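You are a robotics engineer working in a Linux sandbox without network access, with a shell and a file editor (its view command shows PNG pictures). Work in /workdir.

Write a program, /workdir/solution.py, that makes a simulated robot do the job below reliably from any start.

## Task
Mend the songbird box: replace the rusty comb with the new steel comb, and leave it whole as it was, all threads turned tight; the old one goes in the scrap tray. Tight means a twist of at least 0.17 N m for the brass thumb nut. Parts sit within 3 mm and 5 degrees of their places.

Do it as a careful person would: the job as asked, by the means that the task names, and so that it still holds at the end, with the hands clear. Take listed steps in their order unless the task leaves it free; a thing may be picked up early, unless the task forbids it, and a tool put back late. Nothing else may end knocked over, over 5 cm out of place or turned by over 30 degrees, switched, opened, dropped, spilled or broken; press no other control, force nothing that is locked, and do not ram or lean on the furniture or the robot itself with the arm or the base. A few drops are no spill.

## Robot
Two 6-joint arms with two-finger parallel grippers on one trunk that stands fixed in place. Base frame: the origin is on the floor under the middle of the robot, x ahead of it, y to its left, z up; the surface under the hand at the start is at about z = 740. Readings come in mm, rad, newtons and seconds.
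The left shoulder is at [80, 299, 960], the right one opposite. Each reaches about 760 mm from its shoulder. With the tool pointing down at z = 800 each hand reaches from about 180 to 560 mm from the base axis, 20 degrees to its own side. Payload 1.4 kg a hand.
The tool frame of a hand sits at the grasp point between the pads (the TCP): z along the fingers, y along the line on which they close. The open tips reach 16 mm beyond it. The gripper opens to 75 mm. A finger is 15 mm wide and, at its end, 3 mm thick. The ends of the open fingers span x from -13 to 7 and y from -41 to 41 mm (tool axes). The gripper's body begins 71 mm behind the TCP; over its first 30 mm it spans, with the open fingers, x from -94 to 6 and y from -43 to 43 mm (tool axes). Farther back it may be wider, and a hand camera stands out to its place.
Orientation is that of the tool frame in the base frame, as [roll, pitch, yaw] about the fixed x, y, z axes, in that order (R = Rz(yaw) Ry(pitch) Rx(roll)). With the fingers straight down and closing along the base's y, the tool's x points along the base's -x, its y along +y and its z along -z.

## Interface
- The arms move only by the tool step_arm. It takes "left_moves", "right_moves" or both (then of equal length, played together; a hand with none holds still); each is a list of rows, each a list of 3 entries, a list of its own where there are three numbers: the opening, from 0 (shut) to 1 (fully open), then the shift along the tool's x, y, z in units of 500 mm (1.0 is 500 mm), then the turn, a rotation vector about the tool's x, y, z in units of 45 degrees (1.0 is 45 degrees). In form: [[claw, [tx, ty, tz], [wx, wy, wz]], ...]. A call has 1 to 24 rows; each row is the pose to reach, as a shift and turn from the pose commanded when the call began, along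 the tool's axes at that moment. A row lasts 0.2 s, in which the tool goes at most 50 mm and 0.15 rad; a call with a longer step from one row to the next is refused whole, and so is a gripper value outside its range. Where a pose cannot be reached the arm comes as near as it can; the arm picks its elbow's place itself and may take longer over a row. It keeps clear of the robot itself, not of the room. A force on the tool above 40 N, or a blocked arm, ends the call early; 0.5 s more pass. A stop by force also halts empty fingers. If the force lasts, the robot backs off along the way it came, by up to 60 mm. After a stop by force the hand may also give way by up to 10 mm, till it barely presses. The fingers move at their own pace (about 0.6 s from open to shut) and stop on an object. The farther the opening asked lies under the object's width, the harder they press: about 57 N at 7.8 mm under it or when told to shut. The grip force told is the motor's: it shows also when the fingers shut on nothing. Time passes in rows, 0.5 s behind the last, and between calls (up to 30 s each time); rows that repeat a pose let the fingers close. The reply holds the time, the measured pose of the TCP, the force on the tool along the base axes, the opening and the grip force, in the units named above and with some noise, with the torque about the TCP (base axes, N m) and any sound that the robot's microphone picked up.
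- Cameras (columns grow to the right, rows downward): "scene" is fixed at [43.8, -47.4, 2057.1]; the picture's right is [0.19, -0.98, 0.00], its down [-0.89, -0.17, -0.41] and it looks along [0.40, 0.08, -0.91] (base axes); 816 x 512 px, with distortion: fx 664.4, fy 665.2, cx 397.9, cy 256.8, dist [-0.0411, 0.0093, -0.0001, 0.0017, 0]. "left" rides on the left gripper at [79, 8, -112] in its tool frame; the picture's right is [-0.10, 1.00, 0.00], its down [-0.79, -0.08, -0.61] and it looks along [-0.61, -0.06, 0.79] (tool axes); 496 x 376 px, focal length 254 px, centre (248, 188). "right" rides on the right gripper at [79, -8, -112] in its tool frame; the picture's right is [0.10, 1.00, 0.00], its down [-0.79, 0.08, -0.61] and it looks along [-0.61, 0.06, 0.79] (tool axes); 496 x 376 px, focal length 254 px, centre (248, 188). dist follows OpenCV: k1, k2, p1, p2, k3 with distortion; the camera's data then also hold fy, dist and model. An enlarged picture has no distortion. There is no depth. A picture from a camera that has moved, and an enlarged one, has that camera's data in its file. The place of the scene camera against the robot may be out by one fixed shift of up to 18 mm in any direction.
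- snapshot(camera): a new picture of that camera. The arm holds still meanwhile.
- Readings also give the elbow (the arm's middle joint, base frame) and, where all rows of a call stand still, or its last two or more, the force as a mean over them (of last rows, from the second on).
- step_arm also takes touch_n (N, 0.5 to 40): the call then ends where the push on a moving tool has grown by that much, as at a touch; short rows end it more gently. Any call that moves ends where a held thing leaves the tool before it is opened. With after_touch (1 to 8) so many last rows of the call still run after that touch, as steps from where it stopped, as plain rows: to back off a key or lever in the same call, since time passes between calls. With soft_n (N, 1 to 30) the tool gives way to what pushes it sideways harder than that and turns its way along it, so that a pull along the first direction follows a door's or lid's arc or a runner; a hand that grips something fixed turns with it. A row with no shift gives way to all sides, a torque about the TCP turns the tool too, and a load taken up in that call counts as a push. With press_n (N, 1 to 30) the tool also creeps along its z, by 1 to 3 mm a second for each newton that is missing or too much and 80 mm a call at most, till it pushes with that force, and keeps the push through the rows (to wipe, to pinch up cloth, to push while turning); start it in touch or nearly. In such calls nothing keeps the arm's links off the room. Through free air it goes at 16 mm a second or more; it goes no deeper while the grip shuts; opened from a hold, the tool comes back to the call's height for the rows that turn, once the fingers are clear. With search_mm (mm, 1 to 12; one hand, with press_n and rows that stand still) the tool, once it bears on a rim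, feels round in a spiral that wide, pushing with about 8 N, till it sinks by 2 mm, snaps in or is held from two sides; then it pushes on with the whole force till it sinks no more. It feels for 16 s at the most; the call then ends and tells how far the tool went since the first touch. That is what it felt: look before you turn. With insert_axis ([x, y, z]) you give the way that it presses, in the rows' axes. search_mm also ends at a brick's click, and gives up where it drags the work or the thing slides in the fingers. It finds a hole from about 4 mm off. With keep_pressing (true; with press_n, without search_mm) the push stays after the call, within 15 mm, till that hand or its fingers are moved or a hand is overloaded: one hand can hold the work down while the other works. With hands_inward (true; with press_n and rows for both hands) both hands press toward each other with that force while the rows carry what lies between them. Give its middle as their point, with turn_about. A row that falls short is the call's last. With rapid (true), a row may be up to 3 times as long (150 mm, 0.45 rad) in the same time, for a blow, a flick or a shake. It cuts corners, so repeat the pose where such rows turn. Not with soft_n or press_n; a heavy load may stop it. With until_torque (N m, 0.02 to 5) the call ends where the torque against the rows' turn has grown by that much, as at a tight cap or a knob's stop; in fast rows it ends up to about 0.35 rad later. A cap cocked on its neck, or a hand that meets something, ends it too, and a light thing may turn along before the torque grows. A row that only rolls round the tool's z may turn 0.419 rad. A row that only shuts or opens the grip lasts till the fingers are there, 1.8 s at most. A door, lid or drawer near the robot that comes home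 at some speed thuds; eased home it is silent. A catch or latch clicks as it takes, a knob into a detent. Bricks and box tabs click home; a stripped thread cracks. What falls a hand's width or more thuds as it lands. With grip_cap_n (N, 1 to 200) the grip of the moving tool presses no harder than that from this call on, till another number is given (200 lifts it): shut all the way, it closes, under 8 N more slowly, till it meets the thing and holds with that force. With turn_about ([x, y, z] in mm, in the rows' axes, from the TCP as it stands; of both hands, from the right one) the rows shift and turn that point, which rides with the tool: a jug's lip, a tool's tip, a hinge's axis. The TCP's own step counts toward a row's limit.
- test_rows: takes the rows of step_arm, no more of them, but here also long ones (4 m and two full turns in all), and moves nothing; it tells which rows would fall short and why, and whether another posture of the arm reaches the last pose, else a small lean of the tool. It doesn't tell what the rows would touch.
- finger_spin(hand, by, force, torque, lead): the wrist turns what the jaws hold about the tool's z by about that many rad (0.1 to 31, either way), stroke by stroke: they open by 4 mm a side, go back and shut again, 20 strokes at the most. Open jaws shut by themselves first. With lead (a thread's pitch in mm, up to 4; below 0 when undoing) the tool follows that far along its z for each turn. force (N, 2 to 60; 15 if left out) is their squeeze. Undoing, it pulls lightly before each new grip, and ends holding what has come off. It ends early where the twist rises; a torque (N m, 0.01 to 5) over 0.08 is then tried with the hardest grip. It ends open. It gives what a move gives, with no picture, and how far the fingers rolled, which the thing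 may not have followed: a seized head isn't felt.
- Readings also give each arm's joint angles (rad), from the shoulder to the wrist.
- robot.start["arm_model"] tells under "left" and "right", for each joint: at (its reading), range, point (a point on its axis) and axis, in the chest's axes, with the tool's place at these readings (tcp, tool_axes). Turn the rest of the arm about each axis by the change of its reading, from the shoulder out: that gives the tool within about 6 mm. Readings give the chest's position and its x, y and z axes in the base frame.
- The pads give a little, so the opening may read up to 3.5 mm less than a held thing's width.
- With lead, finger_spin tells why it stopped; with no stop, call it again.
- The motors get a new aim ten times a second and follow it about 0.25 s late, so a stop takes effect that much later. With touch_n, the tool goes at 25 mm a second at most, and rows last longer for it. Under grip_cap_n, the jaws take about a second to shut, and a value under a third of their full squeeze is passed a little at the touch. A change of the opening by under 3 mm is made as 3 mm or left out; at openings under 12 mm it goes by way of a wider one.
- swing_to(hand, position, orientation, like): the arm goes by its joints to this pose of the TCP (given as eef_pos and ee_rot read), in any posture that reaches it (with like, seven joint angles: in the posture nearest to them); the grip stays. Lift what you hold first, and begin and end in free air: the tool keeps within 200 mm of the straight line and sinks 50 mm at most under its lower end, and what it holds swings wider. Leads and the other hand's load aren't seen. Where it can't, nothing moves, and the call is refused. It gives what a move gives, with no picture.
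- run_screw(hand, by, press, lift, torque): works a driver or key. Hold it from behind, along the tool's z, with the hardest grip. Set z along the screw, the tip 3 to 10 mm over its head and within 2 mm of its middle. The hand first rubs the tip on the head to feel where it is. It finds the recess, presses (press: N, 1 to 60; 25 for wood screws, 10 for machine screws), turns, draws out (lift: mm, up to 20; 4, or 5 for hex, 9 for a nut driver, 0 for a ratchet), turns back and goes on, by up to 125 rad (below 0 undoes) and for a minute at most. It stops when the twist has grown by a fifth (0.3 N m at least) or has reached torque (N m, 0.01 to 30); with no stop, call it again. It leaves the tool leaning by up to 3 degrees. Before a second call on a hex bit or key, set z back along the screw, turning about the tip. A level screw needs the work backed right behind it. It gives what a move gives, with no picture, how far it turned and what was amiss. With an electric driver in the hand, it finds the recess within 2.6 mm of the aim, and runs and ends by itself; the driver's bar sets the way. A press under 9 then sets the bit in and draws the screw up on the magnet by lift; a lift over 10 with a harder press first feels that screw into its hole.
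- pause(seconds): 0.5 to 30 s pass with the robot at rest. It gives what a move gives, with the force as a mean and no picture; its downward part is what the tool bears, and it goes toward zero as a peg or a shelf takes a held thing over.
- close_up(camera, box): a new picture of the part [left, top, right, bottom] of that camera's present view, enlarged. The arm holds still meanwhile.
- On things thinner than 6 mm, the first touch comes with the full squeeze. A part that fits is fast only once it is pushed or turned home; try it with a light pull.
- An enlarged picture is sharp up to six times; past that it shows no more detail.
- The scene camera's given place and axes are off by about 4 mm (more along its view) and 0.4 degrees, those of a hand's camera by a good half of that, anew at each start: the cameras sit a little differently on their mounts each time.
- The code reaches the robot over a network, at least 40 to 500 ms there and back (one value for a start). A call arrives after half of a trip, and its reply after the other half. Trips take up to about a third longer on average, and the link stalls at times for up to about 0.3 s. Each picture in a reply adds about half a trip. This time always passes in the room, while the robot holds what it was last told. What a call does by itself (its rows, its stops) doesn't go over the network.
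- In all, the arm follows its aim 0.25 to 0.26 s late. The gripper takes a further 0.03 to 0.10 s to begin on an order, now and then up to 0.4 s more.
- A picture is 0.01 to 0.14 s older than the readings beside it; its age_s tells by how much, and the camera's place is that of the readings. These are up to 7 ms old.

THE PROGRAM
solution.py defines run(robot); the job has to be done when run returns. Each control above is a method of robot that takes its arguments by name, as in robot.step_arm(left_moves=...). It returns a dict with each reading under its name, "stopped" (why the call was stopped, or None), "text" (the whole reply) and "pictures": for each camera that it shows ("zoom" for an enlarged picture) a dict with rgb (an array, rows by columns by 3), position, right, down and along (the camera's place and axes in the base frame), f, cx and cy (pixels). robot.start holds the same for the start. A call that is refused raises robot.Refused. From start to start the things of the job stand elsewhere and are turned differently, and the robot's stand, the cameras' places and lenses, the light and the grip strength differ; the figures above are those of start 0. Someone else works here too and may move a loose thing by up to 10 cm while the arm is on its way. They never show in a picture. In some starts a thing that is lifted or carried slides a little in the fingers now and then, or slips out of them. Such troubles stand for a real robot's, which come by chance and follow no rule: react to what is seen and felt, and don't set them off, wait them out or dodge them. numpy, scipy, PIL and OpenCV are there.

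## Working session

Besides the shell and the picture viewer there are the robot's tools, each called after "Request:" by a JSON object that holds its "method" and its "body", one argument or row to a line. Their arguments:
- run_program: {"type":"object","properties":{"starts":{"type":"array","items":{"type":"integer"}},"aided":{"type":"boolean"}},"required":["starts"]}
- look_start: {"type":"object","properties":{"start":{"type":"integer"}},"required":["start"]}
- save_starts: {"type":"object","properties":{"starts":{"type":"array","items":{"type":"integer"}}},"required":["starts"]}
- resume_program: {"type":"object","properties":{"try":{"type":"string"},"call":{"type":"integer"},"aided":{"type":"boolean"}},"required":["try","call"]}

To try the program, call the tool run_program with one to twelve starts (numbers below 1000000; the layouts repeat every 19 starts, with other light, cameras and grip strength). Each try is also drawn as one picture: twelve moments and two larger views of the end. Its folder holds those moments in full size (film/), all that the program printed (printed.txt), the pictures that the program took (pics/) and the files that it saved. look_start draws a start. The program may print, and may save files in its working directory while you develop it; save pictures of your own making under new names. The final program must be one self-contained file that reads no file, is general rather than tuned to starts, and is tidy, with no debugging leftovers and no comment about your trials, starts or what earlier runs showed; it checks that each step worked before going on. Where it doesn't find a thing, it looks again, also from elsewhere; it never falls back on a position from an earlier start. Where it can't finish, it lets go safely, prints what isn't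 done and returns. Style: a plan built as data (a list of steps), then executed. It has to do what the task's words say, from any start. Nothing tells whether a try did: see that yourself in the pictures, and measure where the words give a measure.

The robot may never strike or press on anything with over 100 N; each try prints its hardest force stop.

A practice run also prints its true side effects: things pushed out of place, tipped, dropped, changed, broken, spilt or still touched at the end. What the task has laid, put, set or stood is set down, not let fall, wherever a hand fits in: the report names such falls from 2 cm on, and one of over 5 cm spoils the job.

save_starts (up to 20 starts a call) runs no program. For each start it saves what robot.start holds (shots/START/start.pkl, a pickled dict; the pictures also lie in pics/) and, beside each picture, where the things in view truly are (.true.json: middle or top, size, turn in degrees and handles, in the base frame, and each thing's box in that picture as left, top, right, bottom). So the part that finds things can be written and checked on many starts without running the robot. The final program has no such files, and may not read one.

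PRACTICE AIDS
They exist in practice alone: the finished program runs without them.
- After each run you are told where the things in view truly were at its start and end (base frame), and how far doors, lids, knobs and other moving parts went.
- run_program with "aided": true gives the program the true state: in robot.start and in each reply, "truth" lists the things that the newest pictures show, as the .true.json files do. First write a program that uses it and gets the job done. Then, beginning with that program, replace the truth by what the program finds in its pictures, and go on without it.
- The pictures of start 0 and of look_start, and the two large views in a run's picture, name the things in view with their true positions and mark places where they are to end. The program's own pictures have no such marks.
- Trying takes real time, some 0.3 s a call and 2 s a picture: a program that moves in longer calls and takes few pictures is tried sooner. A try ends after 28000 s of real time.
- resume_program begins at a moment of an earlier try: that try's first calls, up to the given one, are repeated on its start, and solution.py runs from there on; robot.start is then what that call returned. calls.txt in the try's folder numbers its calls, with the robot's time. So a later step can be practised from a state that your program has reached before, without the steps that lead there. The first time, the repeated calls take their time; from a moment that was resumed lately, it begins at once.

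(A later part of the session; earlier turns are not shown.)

```bash
cd /workdir && wc -l src/*.py && cat dev.sh build.sh
```

```text
   89 src/a_geom.py
  331 src/b_vis.py
  255 src/c_hand.py
  100 src/d_parts.py
   98 src/e_bench.py
  188 src/f_look.py
  162 src/g_handle.py
  228 src/h_fit.py
  134 src/y_plan.py
  101 src/z_dev.py
 1686 total
# sh dev.sh [RESUME tuple] [until]
cd /workdir; cat src/[a-y]_*.py src/z_dev.py > solution.py; echo "def run(robot): dev_run(robot,PLAN,${1:-None},${2:-None})" >> solution.py; python -c "import ast;ast.parse(open('solution.py').read())"
cd /workdir; cat src/[a-y]_*.py | grep -v '#dev$' > solution.py; python -c "import ast;ast.parse(open('solution.py').read())"
```

```bash
cd /workdir && cat src/a_geom.py src/b_vis.py
```

```text
import contextlib
import itertools
import re

import cv2
import numpy as np
from scipy.spatial import ConvexHull
from scipy.spatial.transform import Rotation

DEG = np.pi / 180


# ---------------------------------------------------------------- poses

def rot(vector):
    return Rotation.from_rotvec(vector).as_matrix()


def rotvec(matrix):
    return Rotation.from_matrix(matrix[:3, :3]).as_rotvec()


def pose(position=(0, 0, 0), axes=None):
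    T = np.eye(4)
    T[:3, 3] = position
    if axes is not None:
        T[:3, :3] = axes
    return T


def inv(T):
    return pose(-T[:3, :3].T @ T[:3, 3], T[:3, :3].T)


def apply(T, points):
    return np.asarray(points, float) @ T[:3, :3].T + T[:3, 3]


def nudge(x):
    """The pose for a shift x[:3] and a rotation vector x[3:]."""
    return pose(x[:3], rot(x[3:]))


def as_nudge(T):
    return np.r_[T[:3, 3], rotvec(T)]


def level(x, y, z, yaw=0.0):
    return pose((x, y, z), rot([0, 0, yaw * DEG]))


def heading(T):
    return np.arctan2(T[1, 0] - T[0, 1], T[0, 0] + T[1, 1]) / DEG


def lean(T):
    return np.arccos(np.clip(T[2, 2], -1, 1)) / DEG


def wrap(degrees, period=360.0):
    return (degrees + period / 2) % period - period / 2


def raised(T, height):
    return pose((0, 0, height)) @ T


def tool(position=(0, 0, 0), yaw=0.0, pitch=0.0):
    """A hand that faces along yaw, its fingers swung forward from straight down by pitch."""
    return pose(position, rot([0, 0, yaw * DEG]) @ rot([0, -pitch * DEG, 0]) @ np.diag([-1.0, 1, -1]))


def unit(v):
    return v / np.linalg.norm(v, axis=-1, keepdims=True)


def spread(shift, turn):
    """Covariance of a pose from its errors in mm and degrees, one number or one per axis each."""
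    return np.diag(np.r_[np.broadcast_to(shift, 3), np.broadcast_to(turn, 3) * DEG] ** 2 + 1e-12)


def adjoint(T):
    """Carries a small nudge from the frame T into the frame that T is given in."""
    A = np.zeros((6, 6))
    A[:3, :3] = A[3:, 3:] = T[:3, :3]
    A[:3, 3:] = np.cross(T[:3, 3], T[:3, :3].T).T
    return A


# ---------------------------------------------------------------- shapes

def line(a, b, step):
    a, b = np.asarray(a, float), np.asarray(b, float)
    n = max(2, int(np.linalg.norm(b - a) / step))
    share = (np.arange(n)[:, None] + 0.5) / n
    return a + share * (b - a), np.tile(unit(b - a), (n, 1))


class Solid:
    """A convex body. It hides what lies behind it and shows no edges."""

    skin = 0.12

    def __init__(self, corners):
        self.corners = np.asarray(corners, float)
        self.planes = np.unique(np.round(ConvexHull(self.corners).equations, 6), axis=0)

    def edges(self, eye, step):
        return []

    def hides(self, eye, points):
        start = self.planes[:, :3] @ eye + self.planes[:, 3] + self.skin
        slope = (points - eye) @ self.planes[:, :3].T
        with np.errstate(divide="ignore", invalid="ignore"):
            t = -start / slope
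        enter = np.where(slope < 0, t, 0).max(axis=1)
        leave = np.where(slope >= 0, t, 1).min(axis=1)
        return enter < np.minimum(leave, 1)


class Block(Solid):
    """A cuboid from the corner low to the corner high; with rounded edges only its outline shows."""

    def __init__(self, low, high, rounding=0.0):
        self.low, self.high = np.array(low, float) + rounding, np.array(high, float) - rounding
        self.rounding = rounding
        corners = [[(self.low, self.high)[(k >> i) & 1][i] for i in range(3)] for k in range(8)]
        if rounding:
            ways = unit(np.array([w for w in np.ndindex(3, 3, 3) if w != (1, 1, 1)]) - 1.0)
            corners = [c + rounding * w for c in np.array(corners) for w in ways]
        super().__init__(corners)

    def edges(self, eye, step):
        found, ends = [], (self.low, self.high)
        for i, j, k in ((0, 1, 2), (1, 2, 0), (2, 0, 1)):
            for u, v in np.ndindex(2, 2):
                a = np.zeros(3)
                a[i], a[j], a[k] = self.low[i], ends[u][j], ends[v][k]
                b = a.copy()
                b[i] = self.high[i]
                facing = [(eye[m] - a[m]) * (2 * s - 1) > self.rounding for m, s in ((j, u), (k, v))]
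                if not any(facing) or (self.rounding and all(facing)) or b[i] - a[i] < 1:
                    continue
                out = unit(np.cross(b - a, eye - a))
                out *= self.rounding * np.sign(out[j] * (2 * u - 1) + out[k] * (2 * v - 1))
                found.append(line(a + out, b + out, step))
        return found


class Circle:
    """A level circular edge, such as the rim of a hole."""

    def __init__(self, x, y, z, radius):
        self.centre, self.radius = np.array([x, y, z], float), radius
        self.corners = self.edges(None, radius / 2)[0][0]

    def edges(self, eye, step):
        a = np.linspace(0, 2 * np.pi, max(12, int(2 * np.pi * self.radius / step)), endpoint=False)
        out = np.c_[np.cos(a), np.sin(a), 0 * a]
        return [(self.centre + self.radius * out, np.cross([0, 0, 1], out))]

    def hides(self, eye, points):
        return np.zeros(len(points), bool)


class Drum(Solid):
    """An upright cylinder; rims tells which of its foot and top show as edges."""

    def __init__(self, x, y, foot, top, radius, rims=(True, True), sides=True):
        self.rims = [Circle(x, y, z, radius) for z in (foot, top)]
        self.shown, self.sides, self.radius = rims, sides, radius
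        super().__init__(np.vstack([rim.edges(None, radius / 5)[0][0] for rim in self.rims]))

    def edges(self, eye, step):
        found = [rim.edges(eye, step)[0] for rim, shown in zip(self.rims, self.shown) if shown]
        away = (eye - self.rims[0].centre)[:2]
        distance = np.linalg.norm(away)
        if self.sides and distance > 1.5 * self.radius:
            for sign in (-1, 1):
                a = np.arctan2(away[1], away[0]) + sign * np.arccos(self.radius / distance)
                out = self.radius * np.array([np.cos(a), np.sin(a), 0])
                found.append(line(self.rims[0].centre + out, self.rims[1].centre + out, step))
        return found


class Ball(Solid):
    """A ball of radius 1 round the origin."""

    skin = 0.0

    def __init__(self):
        super().__init__(unit(np.array([w for w in np.ndindex(3, 3, 3) if w != (1, 1, 1)]) - 1.0))

    def edges(self, eye, step):
        near = 1 / np.linalg.norm(eye)
        points, along = Circle(0, 0, near, np.sqrt(1 - near ** 2)).edges(eye, step)[0]
        axes = Rotation.align_vectors([eye], [[0, 0, 1]])[0].as_matrix()
        return [(points @ axes.T, along @ axes.T)]


class Placed:
    """A piece of a shape, stretched by scale and then put at T."""

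    def __init__(self, piece, T, scale=(1, 1, 1)):
        self.piece, self.map, self.scale = piece, T @ np.diag([*scale, 1.0]), np.mean(scale)
        self.back = np.linalg.inv(self.map)
        self.corners = apply(self.map, piece.corners)

    def edges(self, eye, step):
        return [(apply(self.map, points), unit(along @ self.map[:3, :3].T))
                for points, along in self.piece.edges(apply(self.back, eye), step / self.scale)]

    def hides(self, eye, points):
        return self.piece.hides(apply(self.back, eye), apply(self.back, points))


class Lines:
    """Straight edges given by their ends."""

    def __init__(self, *ends):
        self.ends = np.array(ends, float)
        self.corners = self.ends.reshape(-1, 3)

    def edges(self, eye, step):
        return [line(a, b, step) for a, b in self.ends]

    def hides(self, eye, points):
        return np.zeros(len(points), bool)


# ---------------------------------------------------------------- pictures

class View:
    """One picture; mount is the camera's pose in the frame that things are located in."""

    def __init__(self, picture, mount, blockers=()):
        self.rgb, self.mount = picture["rgb"], mount
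        self.f, self.centre = float(picture["f"]), np.array([picture["cx"], picture["cy"]]) - 0.5
        self.tone = np.log(cv2.GaussianBlur(self.rgb.astype(np.float32), (0, 0), 0.7) + 12)
        self.free, self.cache = np.ones(self.rgb.shape[:2], np.uint8), {}
        self.blank(blockers)

    def blank(self, bodies):
        """Leaves out what these convex bodies, given by their corners, cover."""
        free = np.ones_like(self.free)
        for corners in bodies:
            cv2.fillConvexPoly(free, cv2.convexHull(np.int32(self.pixels(corners))), 0)
        self.free &= cv2.erode(free, np.ones((7, 7), np.uint8), borderValue=0)

    def reduced(self, factor):
        """The same view with pixels that are larger by a whole factor."""
        rows, columns = np.array(self.free.shape) // factor
        shrink = lambda image: cv2.resize(np.float32(image[:rows * factor, :columns * factor]), (columns, rows),
                                          interpolation=cv2.INTER_AREA)
        cx, cy = (self.centre + 0.5) / factor
        view = View(dict(rgb=shrink(self.rgb), f=self.f / factor, cx=cx, cy=cy), self.mount)
        view.free &= shrink(self.free) > 0.9
        return view

    def pixels(self, points):
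        local = apply(inv(self.mount), points)
        return local[..., :2] / np.maximum(local[..., 2:], 1) * self.f + self.centre

    @staticmethod
    def read(image, pixels):
        flat = np.float32(pixels).reshape(-1, pixels.shape[-2], 2)
        out = cv2.remap(image, flat, None, cv2.INTER_LINEAR, borderMode=cv2.BORDER_CONSTANT)
        return out.reshape(pixels.shape[:-1] + image.shape[2:])

    def shows(self, pixels):
        return self.read(self.free * np.float32(1), pixels) > 0.99

    def flow(self, blur):
        """Edge direction as a doubled angle, of length 1 at a clear edge and near 0 in clutter."""
        if 0 not in self.cache:
            gx, gy = (cv2.Sobel(self.tone, cv2.CV_32F, i, 1 - i) / 8 for i in (1, 0))
            xx, yy, xy = (cv2.GaussianBlur((a * b).sum(2), (0, 0), 0.8) for a, b in ((gx, gx), (gy, gy), (gx, gy)))
            self.grain = np.sqrt(np.percentile((xx + yy)[self.free > 0], 35)) if self.free.any() else 1.0
            scale = self.free / (xx + yy + (2.5 * self.grain) ** 2 + 1e-4)
            self.cache[0] = np.float32(np.dstack([(xx - yy) * scale, 2 * xy * scale]))
        if blur not in self.cache:
            self.cache[blur] = cv2.GaussianBlur(self.cache[0], (0, 0), blur) * np.float32(max(1, blur / 1.6))
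        return self.cache[blur]


class Marks:
    """Points on the edges of a shape that a view would show, were the shape at T."""

    def __init__(self, view, shape, T, others, gap, whole=False):
        self.view = view
        eye = apply(inv(T), view.mount[:3, 3])
        middle = np.vstack([part.corners for part in shape]).mean(axis=0)
        step = gap * np.linalg.norm(eye - middle) / view.f
        edges = [edge for part in shape for edge in part.edges(eye, step)]
        points, along = (np.vstack([edge[i] for edge in edges]) for i in (0, 1))
        edge_of = np.concatenate([np.full(len(edge[0]), i) for i, edge in enumerate(edges)])
        keep = np.ones(len(points), bool)
        for other, place in [(shape, T), *others]:
            to_other = inv(place) @ T
            for part in other:
                keep &= ~part.hides(apply(to_other, eye), apply(to_other, points))
        pixels = view.pixels(apply(T, points))
        way = view.pixels(apply(T, points + 0.1 * step * along)) - pixels
        keep &= (whole or view.shows(pixels)) & (np.linalg.norm(way, axis=1) > 0.02 * gap)
        self.points, self.edge_of, self.way = points[keep], edge_of[keep], unit(way[keep])
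        self.normal = self.way[:, ::-1] * [-1, 1]

    def agreement(self, moved, blur):
        """How well edges in the picture run under each point, for sets of the points in the camera's frame."""
        pixels = moved[..., :2] / np.maximum(moved[..., 2:], 1) * self.view.f + self.view.centre
        flow, (nx, ny) = self.view.read(self.view.flow(blur), pixels), np.float32(self.normal.T)
        return flow[..., 0] * (nx * nx - ny * ny) + flow[..., 1] * (2 * nx * ny)

    def support(self, T, nudges, blur):
        """The summed agreement for each nudge of T."""
        local = inv(self.view.mount) @ T
        axes, shifts = np.float32(local[:3, :3] @ rot(nudges[:, 3:])), np.float32(apply(local, nudges[:, :3]))
        return self.agreement(np.float32(self.points) @ axes.transpose(0, 2, 1) + shifts[:, None], blur).sum(axis=1)

    def likeness(self, T, shifts, blur):
        """A score for each shift of T that is high only where the edges of all directions agree."""
        local = inv(self.view.mount) @ T
        moved = np.float32(apply(local, self.points)) + np.float32(shifts @ local[:3, :3].T)[:, None]
        weights = np.float32(self.way @ [[1, 0.7, 0, -0.7], [0, 0.7, 1, 0.7]]) ** 6
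        means = self.agreement(moved, blur) @ weights / (weights.sum(axis=0) + 1)
        shares = np.sqrt(weights.sum(axis=0) + 1e-6)
        return np.log(np.maximum(means, 0.03)) @ shares / shares.sum()

    def measure(self, T, reach):
        """The way to the nearest clear edge across each point, its weight, and its slope by a nudge of T."""
        view = self.view
        view.flow(0)
        pixels = view.pixels(apply(T, self.points))
        across = np.arange(-reach - 2, reach + 2.01, 0.5)
        grid = pixels[:, None] + across[:, None] * self.normal[:, None]
        profile = sum(view.read(view.tone, grid + k * self.way[:, None]) for k in (-1.5, 0, 1.5)) / 3
        free = view.shows(grid)
        slope = (profile[:, 2:] - profile[:, :-2]) * (free[:, 2:] & free[:, :-2])[..., None]
        joined = (self.edge_of[1:] == self.edge_of[:-1]) & ((self.way[1:] * self.way[:-1]).sum(1) > 0.98)
        pooled, count = slope.copy(), np.ones(len(slope))
        for here, there in ((slice(1, None), slice(None, -1)), (slice(None, -1), slice(1, None))):
            pooled[here] += slope[there] * joined[:, None, None]
            count[here] += joined
        strength = np.linalg.norm(pooled, axis=2) / count[:, None]
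        before, here, after = strength[:, :-2], strength[:, 1:-1], strength[:, 2:]
        clear = here ** 2 / (here ** 2 + (1.5 * view.grain) ** 2 + 4e-5)
        merit = ((here > before) & (here >= after)) * clear * here ** 0.3 * np.exp(-(across[2:-2] / reach) ** 2)
        at = np.arange(len(merit)), merit.argmax(axis=1)
        bend = np.minimum(before[at] - 2 * here[at] + after[at], -1e-9)
        offset = across[2:-2][at[1]] + np.clip(0.25 * (before[at] - after[at]) / bend, -0.5, 0.5)
        weight = clear[at] ** 2 * (merit[at] > 0)
        rates = [((view.pixels(apply(T @ nudge(1e-4 * e), self.points)) - pixels) * self.normal).sum(1) * 1e4
                 for e in np.eye(6)]
        return offset, weight, np.array(rates).T


class Fit:
    """A shape laid onto the edges in some views, from the guess T with covariance cov (in the shape's axes)."""

    def __init__(self, views, shape, T, cov, others=(), search=True):
        self.views, self.shape, self.others = views, shape, others
        self.guess, self.prior = T, np.linalg.inv(cov)
        self.T, self.cov, self.score, self.share, self.count = T, cov, 0.0, 0.0, 0
        starts = self.search(cov) if search else [T]
        results = [result for result in map(self.refine, starts) if result]
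        if results:
            self.score, self.share, self.count, self.T, self.cov = max(results, key=lambda result: result[0])
        self.merit = (self.score + 0.25 * self.count) / (self.count + 30)

    def marks(self, T, gap):
        found = [Marks(view, self.shape, T, self.others, gap) for view in self.views]
        return [marks for marks in found if len(marks.points) > 2]

    def search(self, cov):
        """A few distinct poses with good support, by sampling round the guess ever more finely."""
        marks = self.marks(self.guess, 5)
        if not marks:
            return []
        rates = np.vstack([m.measure(self.guess, 1)[2] for m in marks])
        metric = rates.T @ rates / len(rates)
        blur = float(np.clip(np.sqrt(np.trace(metric @ cov)) / 3, 1, 8))
        random = np.random.default_rng(0)
        pool = np.vstack([np.zeros(6), random.normal(size=(2500, 6)) @ np.linalg.cholesky(cov).T * 1.2])
        for last in (False, False, False, False, True):
            value = sum(m.support(self.guess, pool, round(blur, 1)) for m in marks)
            value -= 0.002 * len(rates) * np.einsum("ni,ij,nj->n", pool, self.prior, pool)
            if last:
                break
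            step = np.linalg.cholesky(np.linalg.inv(2 * self.prior + metric / (0.6 * blur) ** 2))
            best = self.distinct(pool, value, metric, 0.7 * blur, 24)
            pool = np.vstack([best, np.repeat(best, 50, axis=0) + random.normal(size=(50 * len(best), 6)) @ step.T])
            blur = max(1.0, blur * 0.62)
        return [self.guess @ nudge(x) for x in self.distinct(pool, value, metric, 2.0, 3)]

    @staticmethod
    def distinct(pool, value, metric, apart, count):
        pool, chosen = pool[np.argsort(-value)[:600]], []
        while len(pool) and len(chosen) < count:
            chosen.append(pool[0])
            pool = pool[np.einsum("ni,ij,nj->n", pool - pool[0], metric, pool - pool[0]) > apart ** 2]
        return np.array(chosen)

    def refine(self, T):
        for reach in (4, 3, 2, 2):
            marks = self.marks(T, 3)
            if not marks:
                return None
            offset, weight, rates = (np.concatenate(x) for x in zip(*(m.measure(T, reach) for m in marks)))
            away, x = as_nudge(inv(self.guess) @ T), np.zeros(6)
            for _ in range(6):
                miss = offset - rates @ x
                w = 0.3 * weight / (1 + (miss / (0.35 * reach)) ** 2) ** 2
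                info = rates.T @ (rates * w[:, None]) + self.prior
                x = np.linalg.solve(info, rates.T @ (w * offset) - self.prior @ away)
            T = T @ nudge(x)
        hits = (weight * np.exp(-(miss / 0.8) ** 2)).sum()
        away = as_nudge(inv(self.guess) @ T)
        return hits - 0.25 * len(miss) - 0.5 * away @ self.prior @ away, hits / len(miss), len(miss), T, np.linalg.inv(info)
```

```bash
cd /workdir && cat src/c_hand.py src/d_parts.py src/e_bench.py
```

```text
# ---------------------------------------------------------------- the arm

TABLE = 740.0
FULL_OPENING = 75.0
TIP = 15.5
JOINTS = [0, 1, 3, 4, 5, 6]
FINGER_EDGES = np.array([
    [(6.0, 2.6, 16), (5.8, 7.2, -9)], [(6.0, 8.9, -15), (5.6, 22.1, -46)], [(5.8, 0.4, 15.4), (5.8, 2, 15.4)],
    [(3.8, 0, 15), (-3.2, 0, 15)], [(-6.1, 0, 14), (-22.5, 0, -6)], [(-22.5, 0, -8), (-35.8, 0, -31)]])
FINGER_BODIES = [
    np.array([(6, 0, 15.4), (6, 2.6, 15.4), (-5, 0, 15), (-5, 2.6, 15), (6, 8, -12), (6, 0, -12), (-24, 0, -8),
              (-24, 8, -12)]),
    np.array([(6, 8, -12), (6, 0, -12), (-23, 0, -7), (-62, 0, -75), (6, 0, -64), (6, 26, -52), (6, 26, -64),
              (-62, 26, -75)])]


def gripper_bodies(width):
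    """Corners of convex bodies that cover what the hand's camera sees of its own gripper."""
    bodies = [(body + [0, width / 2, 0]) * [1, side, 1] for body in FINGER_BODIES for side in (-1, 1)]
    slide = [(x, width / 2 + y, z) for x in (7, -20) for y in (-37, 28) for z in (-61, -85)]
    rail = [(7, y, z) for y in (-47, 47) for z in (-70, -125)]
    return bodies + [np.array(slide), np.array(rail)]


def finger_outline(width):
    return [Lines(*[(ends + [0, width / 2, 0]) * [1, side, 1] for ends in FINGER_EDGES for side in (-1, 1)])]


class Trouble(Exception):
    """A step did not work."""


class Kinematics:
    def __init__(self, model, chest):
        self.at, self.limits = np.array(model["at"])[JOINTS], np.array(model["range"])[JOINTS]
        self.points = np.array(model["point"])[JOINTS] + chest
        self.axes = unit(np.array(model["axis"])[JOINTS])
        self.tool = pose(np.add(model["tcp"], chest), Rotation.from_matrix(np.transpose(model["tool_axes"])).as_matrix())
        self.limits += [0.03, -0.03]
        self.limits[2, 0] = 0.25

    def forward(self, q):
        """The tool's pose, and its nudges (in its own axes) per radian of each joint."""
        T, points, axes = np.eye(4), [], []
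        for point, axis, turn in zip(self.points, self.axes, rot(self.axes * (q - self.at)[:, None])):
            points.append(apply(T, point))
            axes.append(T[:3, :3] @ axis)
            T = T @ pose(point - turn @ point, turn)
        T, axes = T @ self.tool, np.array(axes)
        return T, np.hstack([np.cross(axes, T[:3, 3] - points) @ T[:3, :3], axes @ T[:3, :3]]).T

    def inverse(self, T, near=(0, 0.5, 1.3, 0.9, 1.57, 0)):
        """Joint angles for the pose T, and by how many mm they miss it."""
        q = np.array(near)
        scale = np.array([1, 1, 1, 200, 200, 200])
        for _ in range(40):
            now, rates = self.forward(q)
            miss, rates = as_nudge(inv(now) @ T) * scale, rates * scale[:, None]
            if np.linalg.norm(miss) < 0.05:
                break
            slope = rates.T @ miss
            rates = rates * ~((q <= self.limits[:, 0]) & (slope < 0) | (q >= self.limits[:, 1]) & (slope > 0))
            step = np.linalg.solve(rates.T @ rates + 25 * np.eye(6), rates.T @ miss)
            if np.abs(step).max() < 1e-5:
                break
            q = np.clip(q + step * min(1, 0.4 / np.abs(step).max()), *self.limits.T)
        return q, np.linalg.norm(miss)

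    def room(self, T):
        """Radians left to the nearest joint limit at the pose T; below zero where it is out of reach."""
        q, miss = self.inverse(T)
        gaps = np.minimum(q - self.limits[:, 0], self.limits[:, 1] - q) * [1, 1, 0.5, 1, 1, 1]
        return gaps.min() if miss < 0.3 else -miss / 200


class Calibration:
    """A Kalman filter for where the hand truly is beside its readings, and for the places of things.

    Each joint has an offset that varies smoothly with its angle and its load. What that leaves
    unexplained is a local error, which is forgotten as the hand moves away.
    """

    LOCAL = spread(0.9, 0.2)
    OWN = 36

    def __init__(self, kinematics):
        self.kinematics, self.places, self.slots = kinematics, {}, {}
        joint = np.array([[0.8, 1.5, 1.5, 1.5, 1.5, 4.0], [0.5, 1, 1, 1, 0.7, 0.4], [0.5, 1, 1, 1, 0.7, 0.4],
                          [0, 4, 8, 12, 8, 0]]).ravel() * DEG
        self.x = np.zeros(self.OWN)
        self.P = np.diag(np.r_[joint ** 2, np.diag(self.LOCAL), np.diag(spread((1.5, 3, 1.5), 0.3))])
        self.last = None

    def place(self, name, T, cov):
        """Notes a thing at T and forgets what was known of it."""
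        if name not in self.slots:
            self.slots[name] = slice(len(self.x), len(self.x) + 6)
            self.x, self.P = np.pad(self.x, (0, 6)), np.pad(self.P, (0, 6))
        slot, self.places[name] = self.slots[name], T
        self.P[slot], self.P[:, slot] = 0, 0
        self.P[slot, slot] = cov

    def loosen(self, name, cov):
        self.P[self.slots[name], self.slots[name]] += cov

    def features(self, q):
        T, rates = self.kinematics.forward(q)
        load = -T[2, :3] @ (rates[:3] + np.cross(rates[3:].T, [-40, 0, -120]).T) / 1000
        swing = q - [0.2, 0.5, 1.4, 1.0, 1.57, 0]
        terms = (np.ones(6), np.sin(swing), np.cos(swing) - 1, load - [0, 0.42, 0.3, 0.05, 0, 0])
        return T, rates, np.hstack([np.diag(term) for term in terms])

    def error(self, q):
        """The true pose of the hand in the frame of its reading."""
        T, _, features = self.features(q)
        return inv(T) @ self.kinematics.forward(q + features @ self.x[:24])[0] @ nudge(self.x[24:30] + self.x[30:36])

    def moved(self, reading):
        if self.last is not None:
            step = as_nudge(inv(self.last) @ reading)
            keep = np.exp(-(np.linalg.norm(step[:3]) + 150 * np.linalg.norm(step[3:])) / 250)
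            self.x[24:30] *= keep
            self.P[24:30] *= keep
            self.P[:, 24:30] *= keep
            self.P[24:30, 24:30] += (1 - keep ** 2) * self.LOCAL
        self.last = reading

    def expect(self, name, q, reading):
        """A thing's pose in the hand's frame, its covariance, and its slope by the filter's state."""
        T = inv(reading @ self.error(q)) @ self.places[name]
        _, rates, features = self.features(q)
        carry, H = adjoint(inv(T)), np.zeros((6, len(self.x)))
        H[:, :self.OWN] = -carry @ np.hstack([rates @ features, np.eye(6), np.eye(6)])
        H[:, self.slots[name]] = np.eye(6)
        return T, H @ self.P @ H.T + carry @ spread(0.15, 0.08) @ carry.T, H

    def learn(self, fit, H):
        """Takes over a fit that began from what expect gave."""
        gain = self.P @ H.T @ fit.prior
        self.x += gain @ as_nudge(inv(fit.guess) @ fit.T)
        self.P -= gain @ (np.linalg.inv(fit.prior) - fit.cov) @ gain.T
        for name, slot in self.slots.items():
            self.places[name] = self.places[name] @ nudge(self.x[slot])
        self.x[self.OWN:] = 0


class Arm:
    """One arm, moved and measured in true coordinates."""

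    def __init__(self, robot, side):
        self.robot, self.side = robot, side
        self.kinematics = Kinematics(robot.start["arm_model"][side], np.array(robot.start["chest position"]))
        self.calibration = Calibration(self.kinematics)
        self.take(robot.start)
        self.aim, self.opening = self.reading, self.width
        picture = robot.start["pictures"][side]
        self.mount = inv(self.reading) @ camera_pose(picture)
        self.f, self.middle = picture["f"], np.array(picture["rgb"].shape[1::-1]) / 2

    def take(self, reply):
        get = lambda name: reply[f"{self.side}_{name}"]
        self.reply, self.text, self.stopped = reply, reply["text"], reply["stopped"]
        self.reading = pose(get("eef_pos"), Rotation.from_euler("xyz", get("ee_rot")).as_matrix())
        self.q, self.width = np.array(get("joint angles"))[JOINTS], get("gripper_width")
        self.force = np.array(reply.get(f"{self.side}_mean force", get("contact_force")))
        self.torque = np.array(get("ft_torque"))
        self.calibration.moved(self.reading)

    @property
    def T(self):
        return self.reading @ self.calibration.error(self.q)

    def as_read(self, T):
        """The reading at which the hand is truly at T."""
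        reading = T @ inv(self.calibration.error(self.q))
        q = self.kinematics.inverse(reading)[0]
        q = self.kinematics.inverse(T @ inv(self.calibration.error(q)), q)[0]
        return T @ inv(self.calibration.error(q))

    def room(self, T):
        return self.kinematics.room(self.as_read(T))

    def reachable(self, aims):
        """The aims, each drawn back within the joints' ranges."""
        q, kept = self.q, []
        for aim in aims:
            q, miss = self.kinematics.inverse(aim, q)
            kept.append(aim if miss < 0.3 else self.kinematics.forward(q)[0])
        return kept

    def send(self, aims, openings=None, **options):
        """Plays the aims, one a row. After a stop or a pressing call the aim is where the hand is."""
        rows, aims = [], self.reachable(aims)
        for aim, self.opening in zip(aims, openings or [self.opening] * len(aims)):
            x = as_nudge(inv(self.aim) @ aim)
            rows.append([min(1.0, self.opening / FULL_OPENING), list(x[:3] / 500), list(x[3:] / (45 * DEG))])
        self.take(self.robot.step_arm(**{f"{self.side}_moves": rows}, **options))
        row = re.search(r"stopped in row (\d+).*lies on the row's line", self.stopped or "")
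        if row:
            start, end = [self.aim, *aims][int(row[1]) - 1:int(row[1]) + 1]
            scale = np.array([1, 1, 1, 100, 100, 100])
            way, got = (as_nudge(inv(start) @ T) for T in (end, self.reading))
            self.aim = start @ nudge(way * ((way * scale) @ (got * scale)) / max((way * scale) @ (way * scale), 1e-6))
        else:
            self.aim = self.reading if self.stopped or "out of reach" in self.text or "press_n" in options else aims[-1]

    def glide(self, goals, pace=30.0, rest=1, **options):
        """Runs straight through the goals (as read), pace mm a row."""
        aims, last = [], self.aim
        for goal in goals:
            x = as_nudge(inv(last) @ goal)
            n = int(max(np.linalg.norm(x[:3]) / pace, np.linalg.norm(x[3:]) / min(0.13, pace / 150))) + 1
            aims += [last @ nudge(x * (k + 1) / n) for k in range(n)]
            last = goal
        aims += [last] * rest
        for first in range(0, len(aims), 24):
            self.send(aims[first:first + 24], **options)
            if self.stopped:
                break

    def go(self, *goals, **options):
        self.glide([self.as_read(goal) for goal in goals], **options)

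    def settle(self, goal, within=0.6, tries=5):
        """Creeps to the goal against the joints' friction."""
        wanted = self.as_read(goal)
        for _ in range(tries):
            miss = as_nudge(inv(self.reading) @ wanted)
            if np.linalg.norm(miss[:3]) < within:
                break
            self.send([self.aim @ nudge(0.6 * miss)] * 2)

    def set_opening(self, width, **options):
        self.opening = width
        self.send([self.aim] * 3, **options)

    def view(self, box=None, bare=False):
        """A picture from the hand's camera, or an enlarged part of it, in the hand's frame."""
        if box is None:
            picture = self.robot.snapshot(camera=self.side)["pictures"][self.side]
        else:
            picture = self.robot.close_up(camera=self.side, box=[int(round(v)) for v in box])["pictures"]["zoom"]
        return View(picture, self.mount, () if bare else gripper_bodies(self.width))

    def close_up(self, point, radius):
        """An enlarged picture of what lies within radius of a point in the hand's frame."""
        seen = apply(inv(self.mount), point)
        half = np.clip(radius * self.f / max(seen[2], 1), self.middle[1] / 6, self.middle[1]) * self.middle / self.middle[1]
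        centre = np.clip(seen[:2] / max(seen[2], 1) * self.f + self.middle, half, 2 * self.middle - half)
        return self.view([*centre - half, *centre + half])


def camera_pose(picture):
    axes = np.transpose([picture["right"], picture["down"], picture["along"]])
    return pose(picture["position"], Rotation.from_matrix(axes).as_matrix())


# ---------------------------------------------------------------- the box and its parts
# Every frame has its origin under the middle of the thing. On the box, the label faces -x and the studs stand at +y.

def tipped(y, z, degrees):
    return pose((0, y, z), rot([degrees * DEG, 0, 0]))


def placed(shape, T):
    return [Placed(piece, T) for piece in shape]


STUD_X, STUD_Y, STUD_TOP, POST_TOP = 27.0, 56.0, 73.5, 121.0
THREAD_PITCH = 0.8
TIGHT = 0.33  # N m as read: the 0.17 asked for, with room for the wrist's friction
BASE = [Block((-64, -93, 0), (64, 93, 26), 5)]
POST = [Drum(0, 0, 33, POST_TOP, 3)]
WORKS = [Block((-45.5, -74.7, 26), (45.5, 74.7, 33), 0.8), Block((-36, 5.6, 33.8), (36, 22.5, 50.7), 8.44),
         Drum(16.2, -47.3, 33, 46.8, 20, (False, True)), Drum(-26, -40, 33, 36.7, 13, (False, True)),
         Block((-38.8, 47, 33), (38.8, 65, 41)), *[Drum(x, STUD_Y, 41, 72.4, 2.55) for x in (-STUD_X, STUD_X)]]
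TRAY_RIMS = [Lines(*[[(13 - a, y, z), (a - 13, y, z)] for y in (-b, b)], *[[(x, 13 - b, z), (x, b - 13, z)] for x in (-a, a)])
             for a, b, z in ((64.7, 54.6, 21.5), (60.8, 51, 0))]
TRAY_FLOOR = 4.0


class Thing:
    """A shape that looks the same when turned by symmetry degrees (0: by any); bulk lists the cuboids it fills."""

    def __init__(self, shape, symmetry, bulk=None):
        self.shape, self.symmetry = shape, symmetry
        corners = np.vstack([piece.corners for piece in shape])
        self.low, self.high = corners.min(axis=0), corners.max(axis=0)
        self.middle, self.radius = (self.low + self.high) / 2, np.linalg.norm(self.high - self.low) / 2
        self.bulk = bulk or [(self.low, self.high)]

    def gap(self, T, points):
        """The least distance from the points to the thing at T."""
        local = apply(inv(T), points)
        return min(np.linalg.norm(local - np.clip(local, low, high), axis=1).min() for low, high in self.bulk)


class Part(Thing):
    """A part of the box.

    The pads take it at the height grip, the fingertips no lower than floor, and then read width. On the box the
    hand faces along yaw with pitch. Raised by free, it is off what it sits on; raised by entry, it begins to fit.
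    """

    def __init__(self, shape, seat, grip, floor, width, yaw, pitch, entry, free, symmetry, squeeze=200, along=0):
        super().__init__(shape, symmetry)
        self.seat, self.grip, self.floor, self.width = pose(seat), grip, floor, width
        self.yaw, self.pitch, self.entry, self.free = yaw, pitch, entry, free
        self.squeeze, self.along = squeeze, along

    def grasp(self, yaw, pitch, bank=0.0, along=0.0):
        """The hand's pose in the part's frame; bank leans it towards one finger."""
        depth = TIP - (self.grip - self.floor - 5.8 * np.sin(pitch * DEG)) / np.cos(pitch * DEG)
        banked = level(0, 0, self.grip, yaw) @ pose((along, 0, 0), rot([bank * DEG, 0, 0]))
        return banked @ tool(pitch=pitch) @ pose((0, 0, -depth))


def holes(height):
    return [Circle(x, 0, height, 3.3) for x in (-STUD_X, STUD_X)]


def nut(x):
    return Part([Drum(0, 0, 4, 14, 12.4), Drum(0, 0, 0, 4, 7), Circle(0, 0, 14, 2.75)], (x, STUD_Y, 63),
                grip=9, floor=2, width=23.3, yaw=0, pitch=13, entry=10.5, free=10.5, symmetry=0)


def comb(pitch, along):
    return Part([Block((-39, -9, 0), (39, 9, 13)), Block((-34.9, -32.4, 0.5), (34.9, -9, 3.4)), *holes(13)],
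                (0, STUD_Y, 41), grip=9.5, floor=5, width=17, yaw=0, pitch=pitch, entry=32.5, free=32.5,
                symmetry=360, along=along)


PARTS = {
    "dome": Part([Drum(0, 0, 83, 94, 9), Circle(0, 0, 96, 7), Drum(0, 0, 0.4, 52, 38, (True, False))], (0, 0, 94),
                 grip=89, floor=82, width=17, yaw=0, pitch=27, entry=5, free=58, symmetry=0, squeeze=35),
    "bird": Part([Drum(0, 0, 0, 12.5, 9.5), Placed(Ball(), tipped(0.5, 24.9, -27), (8.6, 13.8, 8.3)),
                  Placed(Ball(), tipped(-11, 35.2, 0), (6.6, 6.6, 6.6)),
                  Placed(Block((-3.7, -5.6, -1), (3.7, 5.6, 1)), tipped(19.2, 18.4, -12))], (0, 0, 111),
                 grip=7, floor=1.5, width=17.8, yaw=-90, pitch=28, entry=10, free=10, symmetry=360),
    "cover": Part([Block((-53, -82, 0), (53, 82, 68)), Circle(0, 0, 73, 43.3), Circle(0, 0, 73, 39.4),
                   Drum(0, 0, 68, 84, 16)], (0, 0, 26),
                  grip=78, floor=71, width=31, yaw=0, pitch=22, entry=35, free=95, symmetry=180),
    "near nut": nut(-STUD_X),
    "far nut": nut(STUD_X),
    "bar": Part([Block((-39, -8, 0), (39, 8, 9), 1), *holes(8.7)], (0, STUD_Y, 54),
                grip=6, floor=1.8, width=15, yaw=0, pitch=15, entry=19.5, free=19.5, symmetry=180),
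    "rusty comb": comb(pitch=36, along=-20),
    "steel comb": comb(pitch=15, along=0),
}
THINGS = {
    "box": Thing(BASE + POST + WORKS, 180, [((-64, -93, 0), (64, 93, 26)), ((-45, -75, 0), (45, 75, 54)),
                                            ((-30, 53, 0), (30, 59, STUD_TOP)), ((-3, -3, 0), (3, 3, POST_TOP))]),
    "tray": Thing([*TRAY_RIMS, Solid(np.vstack([rim.corners for rim in TRAY_RIMS]))], 180),
    **PARTS,
}


# ---------------------------------------------------------------- moving among the things

NEAR_EDGE = 200.0
REACH = 690.0


def box_points(low, high, step=16):
    grid = np.meshgrid(*[np.linspace(a, b, int((b - a) / step) + 2) for a, b in zip(low, high)])
    return np.stack(grid, axis=-1).reshape(-1, 3)


def hand_points(width):
    """Points that fill the hand: fingers, body and camera."""
    fingers = [a + share * (b - a) for body in gripper_bodies(width)[:4] for a in body for b in body for share in (0, 0.4)]
    return np.vstack([np.unique(np.round(fingers), axis=0), box_points((-94, -45, -190), (6, 45, -71), 24),
                      box_points((6, -20, -150), (105, 36, -92), 20)])


def facing(hand):
    """The heading of a hand, as tool takes it."""
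    return np.arctan2(-hand[0, 1], hand[1, 1]) / DEG


class Bench:
    """What is where, and how the left hand gets about between it all.

    Each thing is seated on the box, lying by itself, held or lost.
    """

    def __init__(self, robot):
        self.robot, self.arm = robot, Arm(robot, "left")
        self.calibration, self.places = self.arm.calibration, self.arm.calibration.places
        self.shoulder = self.arm.kinematics.points[0, :2]
        self.seated = {name: part.seat for name, part in PARTS.items() if name != "steel comb"}
        self.lying, self.lost = set(), {}
        self.held, self.hold = None, None
        self.outlines = {}

    def where(self, name):
        return self.places["box"] @ self.seated[name] if name in self.seated else self.places[name]

    def known(self):
        return self.lying | set(self.seated if "box" in self.lying else ())

    def lose(self, name, point):
        self.lying.discard(name)
        self.seated.pop(name, None)
        self.lost[name] = point

    def bearing(self, point):
        return np.arctan2(*(point[:2] - self.shoulder)[::-1]) / DEG

    def gap(self, points, ignore=()):
        return min([THINGS[name].gap(self.where(name), points) for name in self.known() - set(ignore)], default=999.0)

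    def cloud(self, hands, width):
        """Points that fill the hand at each of these poses."""
        if round(width) not in self.outlines:
            self.outlines[round(width)] = hand_points(width)
        return np.vstack([apply(hand, self.outlines[round(width)]) for hand in hands])

    def clearance(self, hands):
        """The least gap between the hand, with what it holds, at these poses and the table or the things on it."""
        points = self.cloud(hands, self.arm.opening)
        if self.held:
            load = box_points(PARTS[self.held].low, PARTS[self.held].high)
            points = np.vstack([points, *[apply(hand @ self.hold, load) for hand in hands]])
        return min(self.gap(points), points[:, 2].min() - TABLE)

    def travel(self, goal, least=0.0):
        """Goes to a pose in free air, over whatever stands between and at least so high over the table."""
        arm, kinematics = self.arm, self.arm.kinematics
        ends = [arm.T, goal]
        if self.lost:
            least = max(least, 150.0)
        for height in np.arange(max(min(T[2, 3] for T in ends), TABLE + least), TABLE + 340, 15):
            first, last = (kinematics.inverse(arm.as_read(raised(T, max(0, height - T[2, 3]))))[0] for T in ends)
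            joints = np.linspace(first, last, int(np.abs((last - first) * [2, 2, 2, 1, 1, 1]).max() / 0.12) + 2)
            path = [kinematics.forward(q)[0] for q in joints]
            if self.clearance([T @ self.calibration.error(q) for T, q in zip(path, joints)]) > 22:
                break
        arm.glide(path + [arm.as_read(goal)], pace=40)
        self.check()

    def check(self):
        """Raises where the last move lost what the hand held or was stopped."""
        arm, name = self.arm, self.held
        if name and arm.stopped:
            arm.send([arm.aim] * 3)
            arm.stopped = arm.stopped or "a move was cut short"
        if name and abs(arm.width - PARTS[name].width) > 4:
            self.held = None
            self.lose(name, (arm.T @ self.hold)[:3, 3])
            raise Trouble(f"the {name} slipped out of the fingers")
        if arm.stopped:
            raise Trouble(f"the arm was stopped: {arm.stopped}")
```

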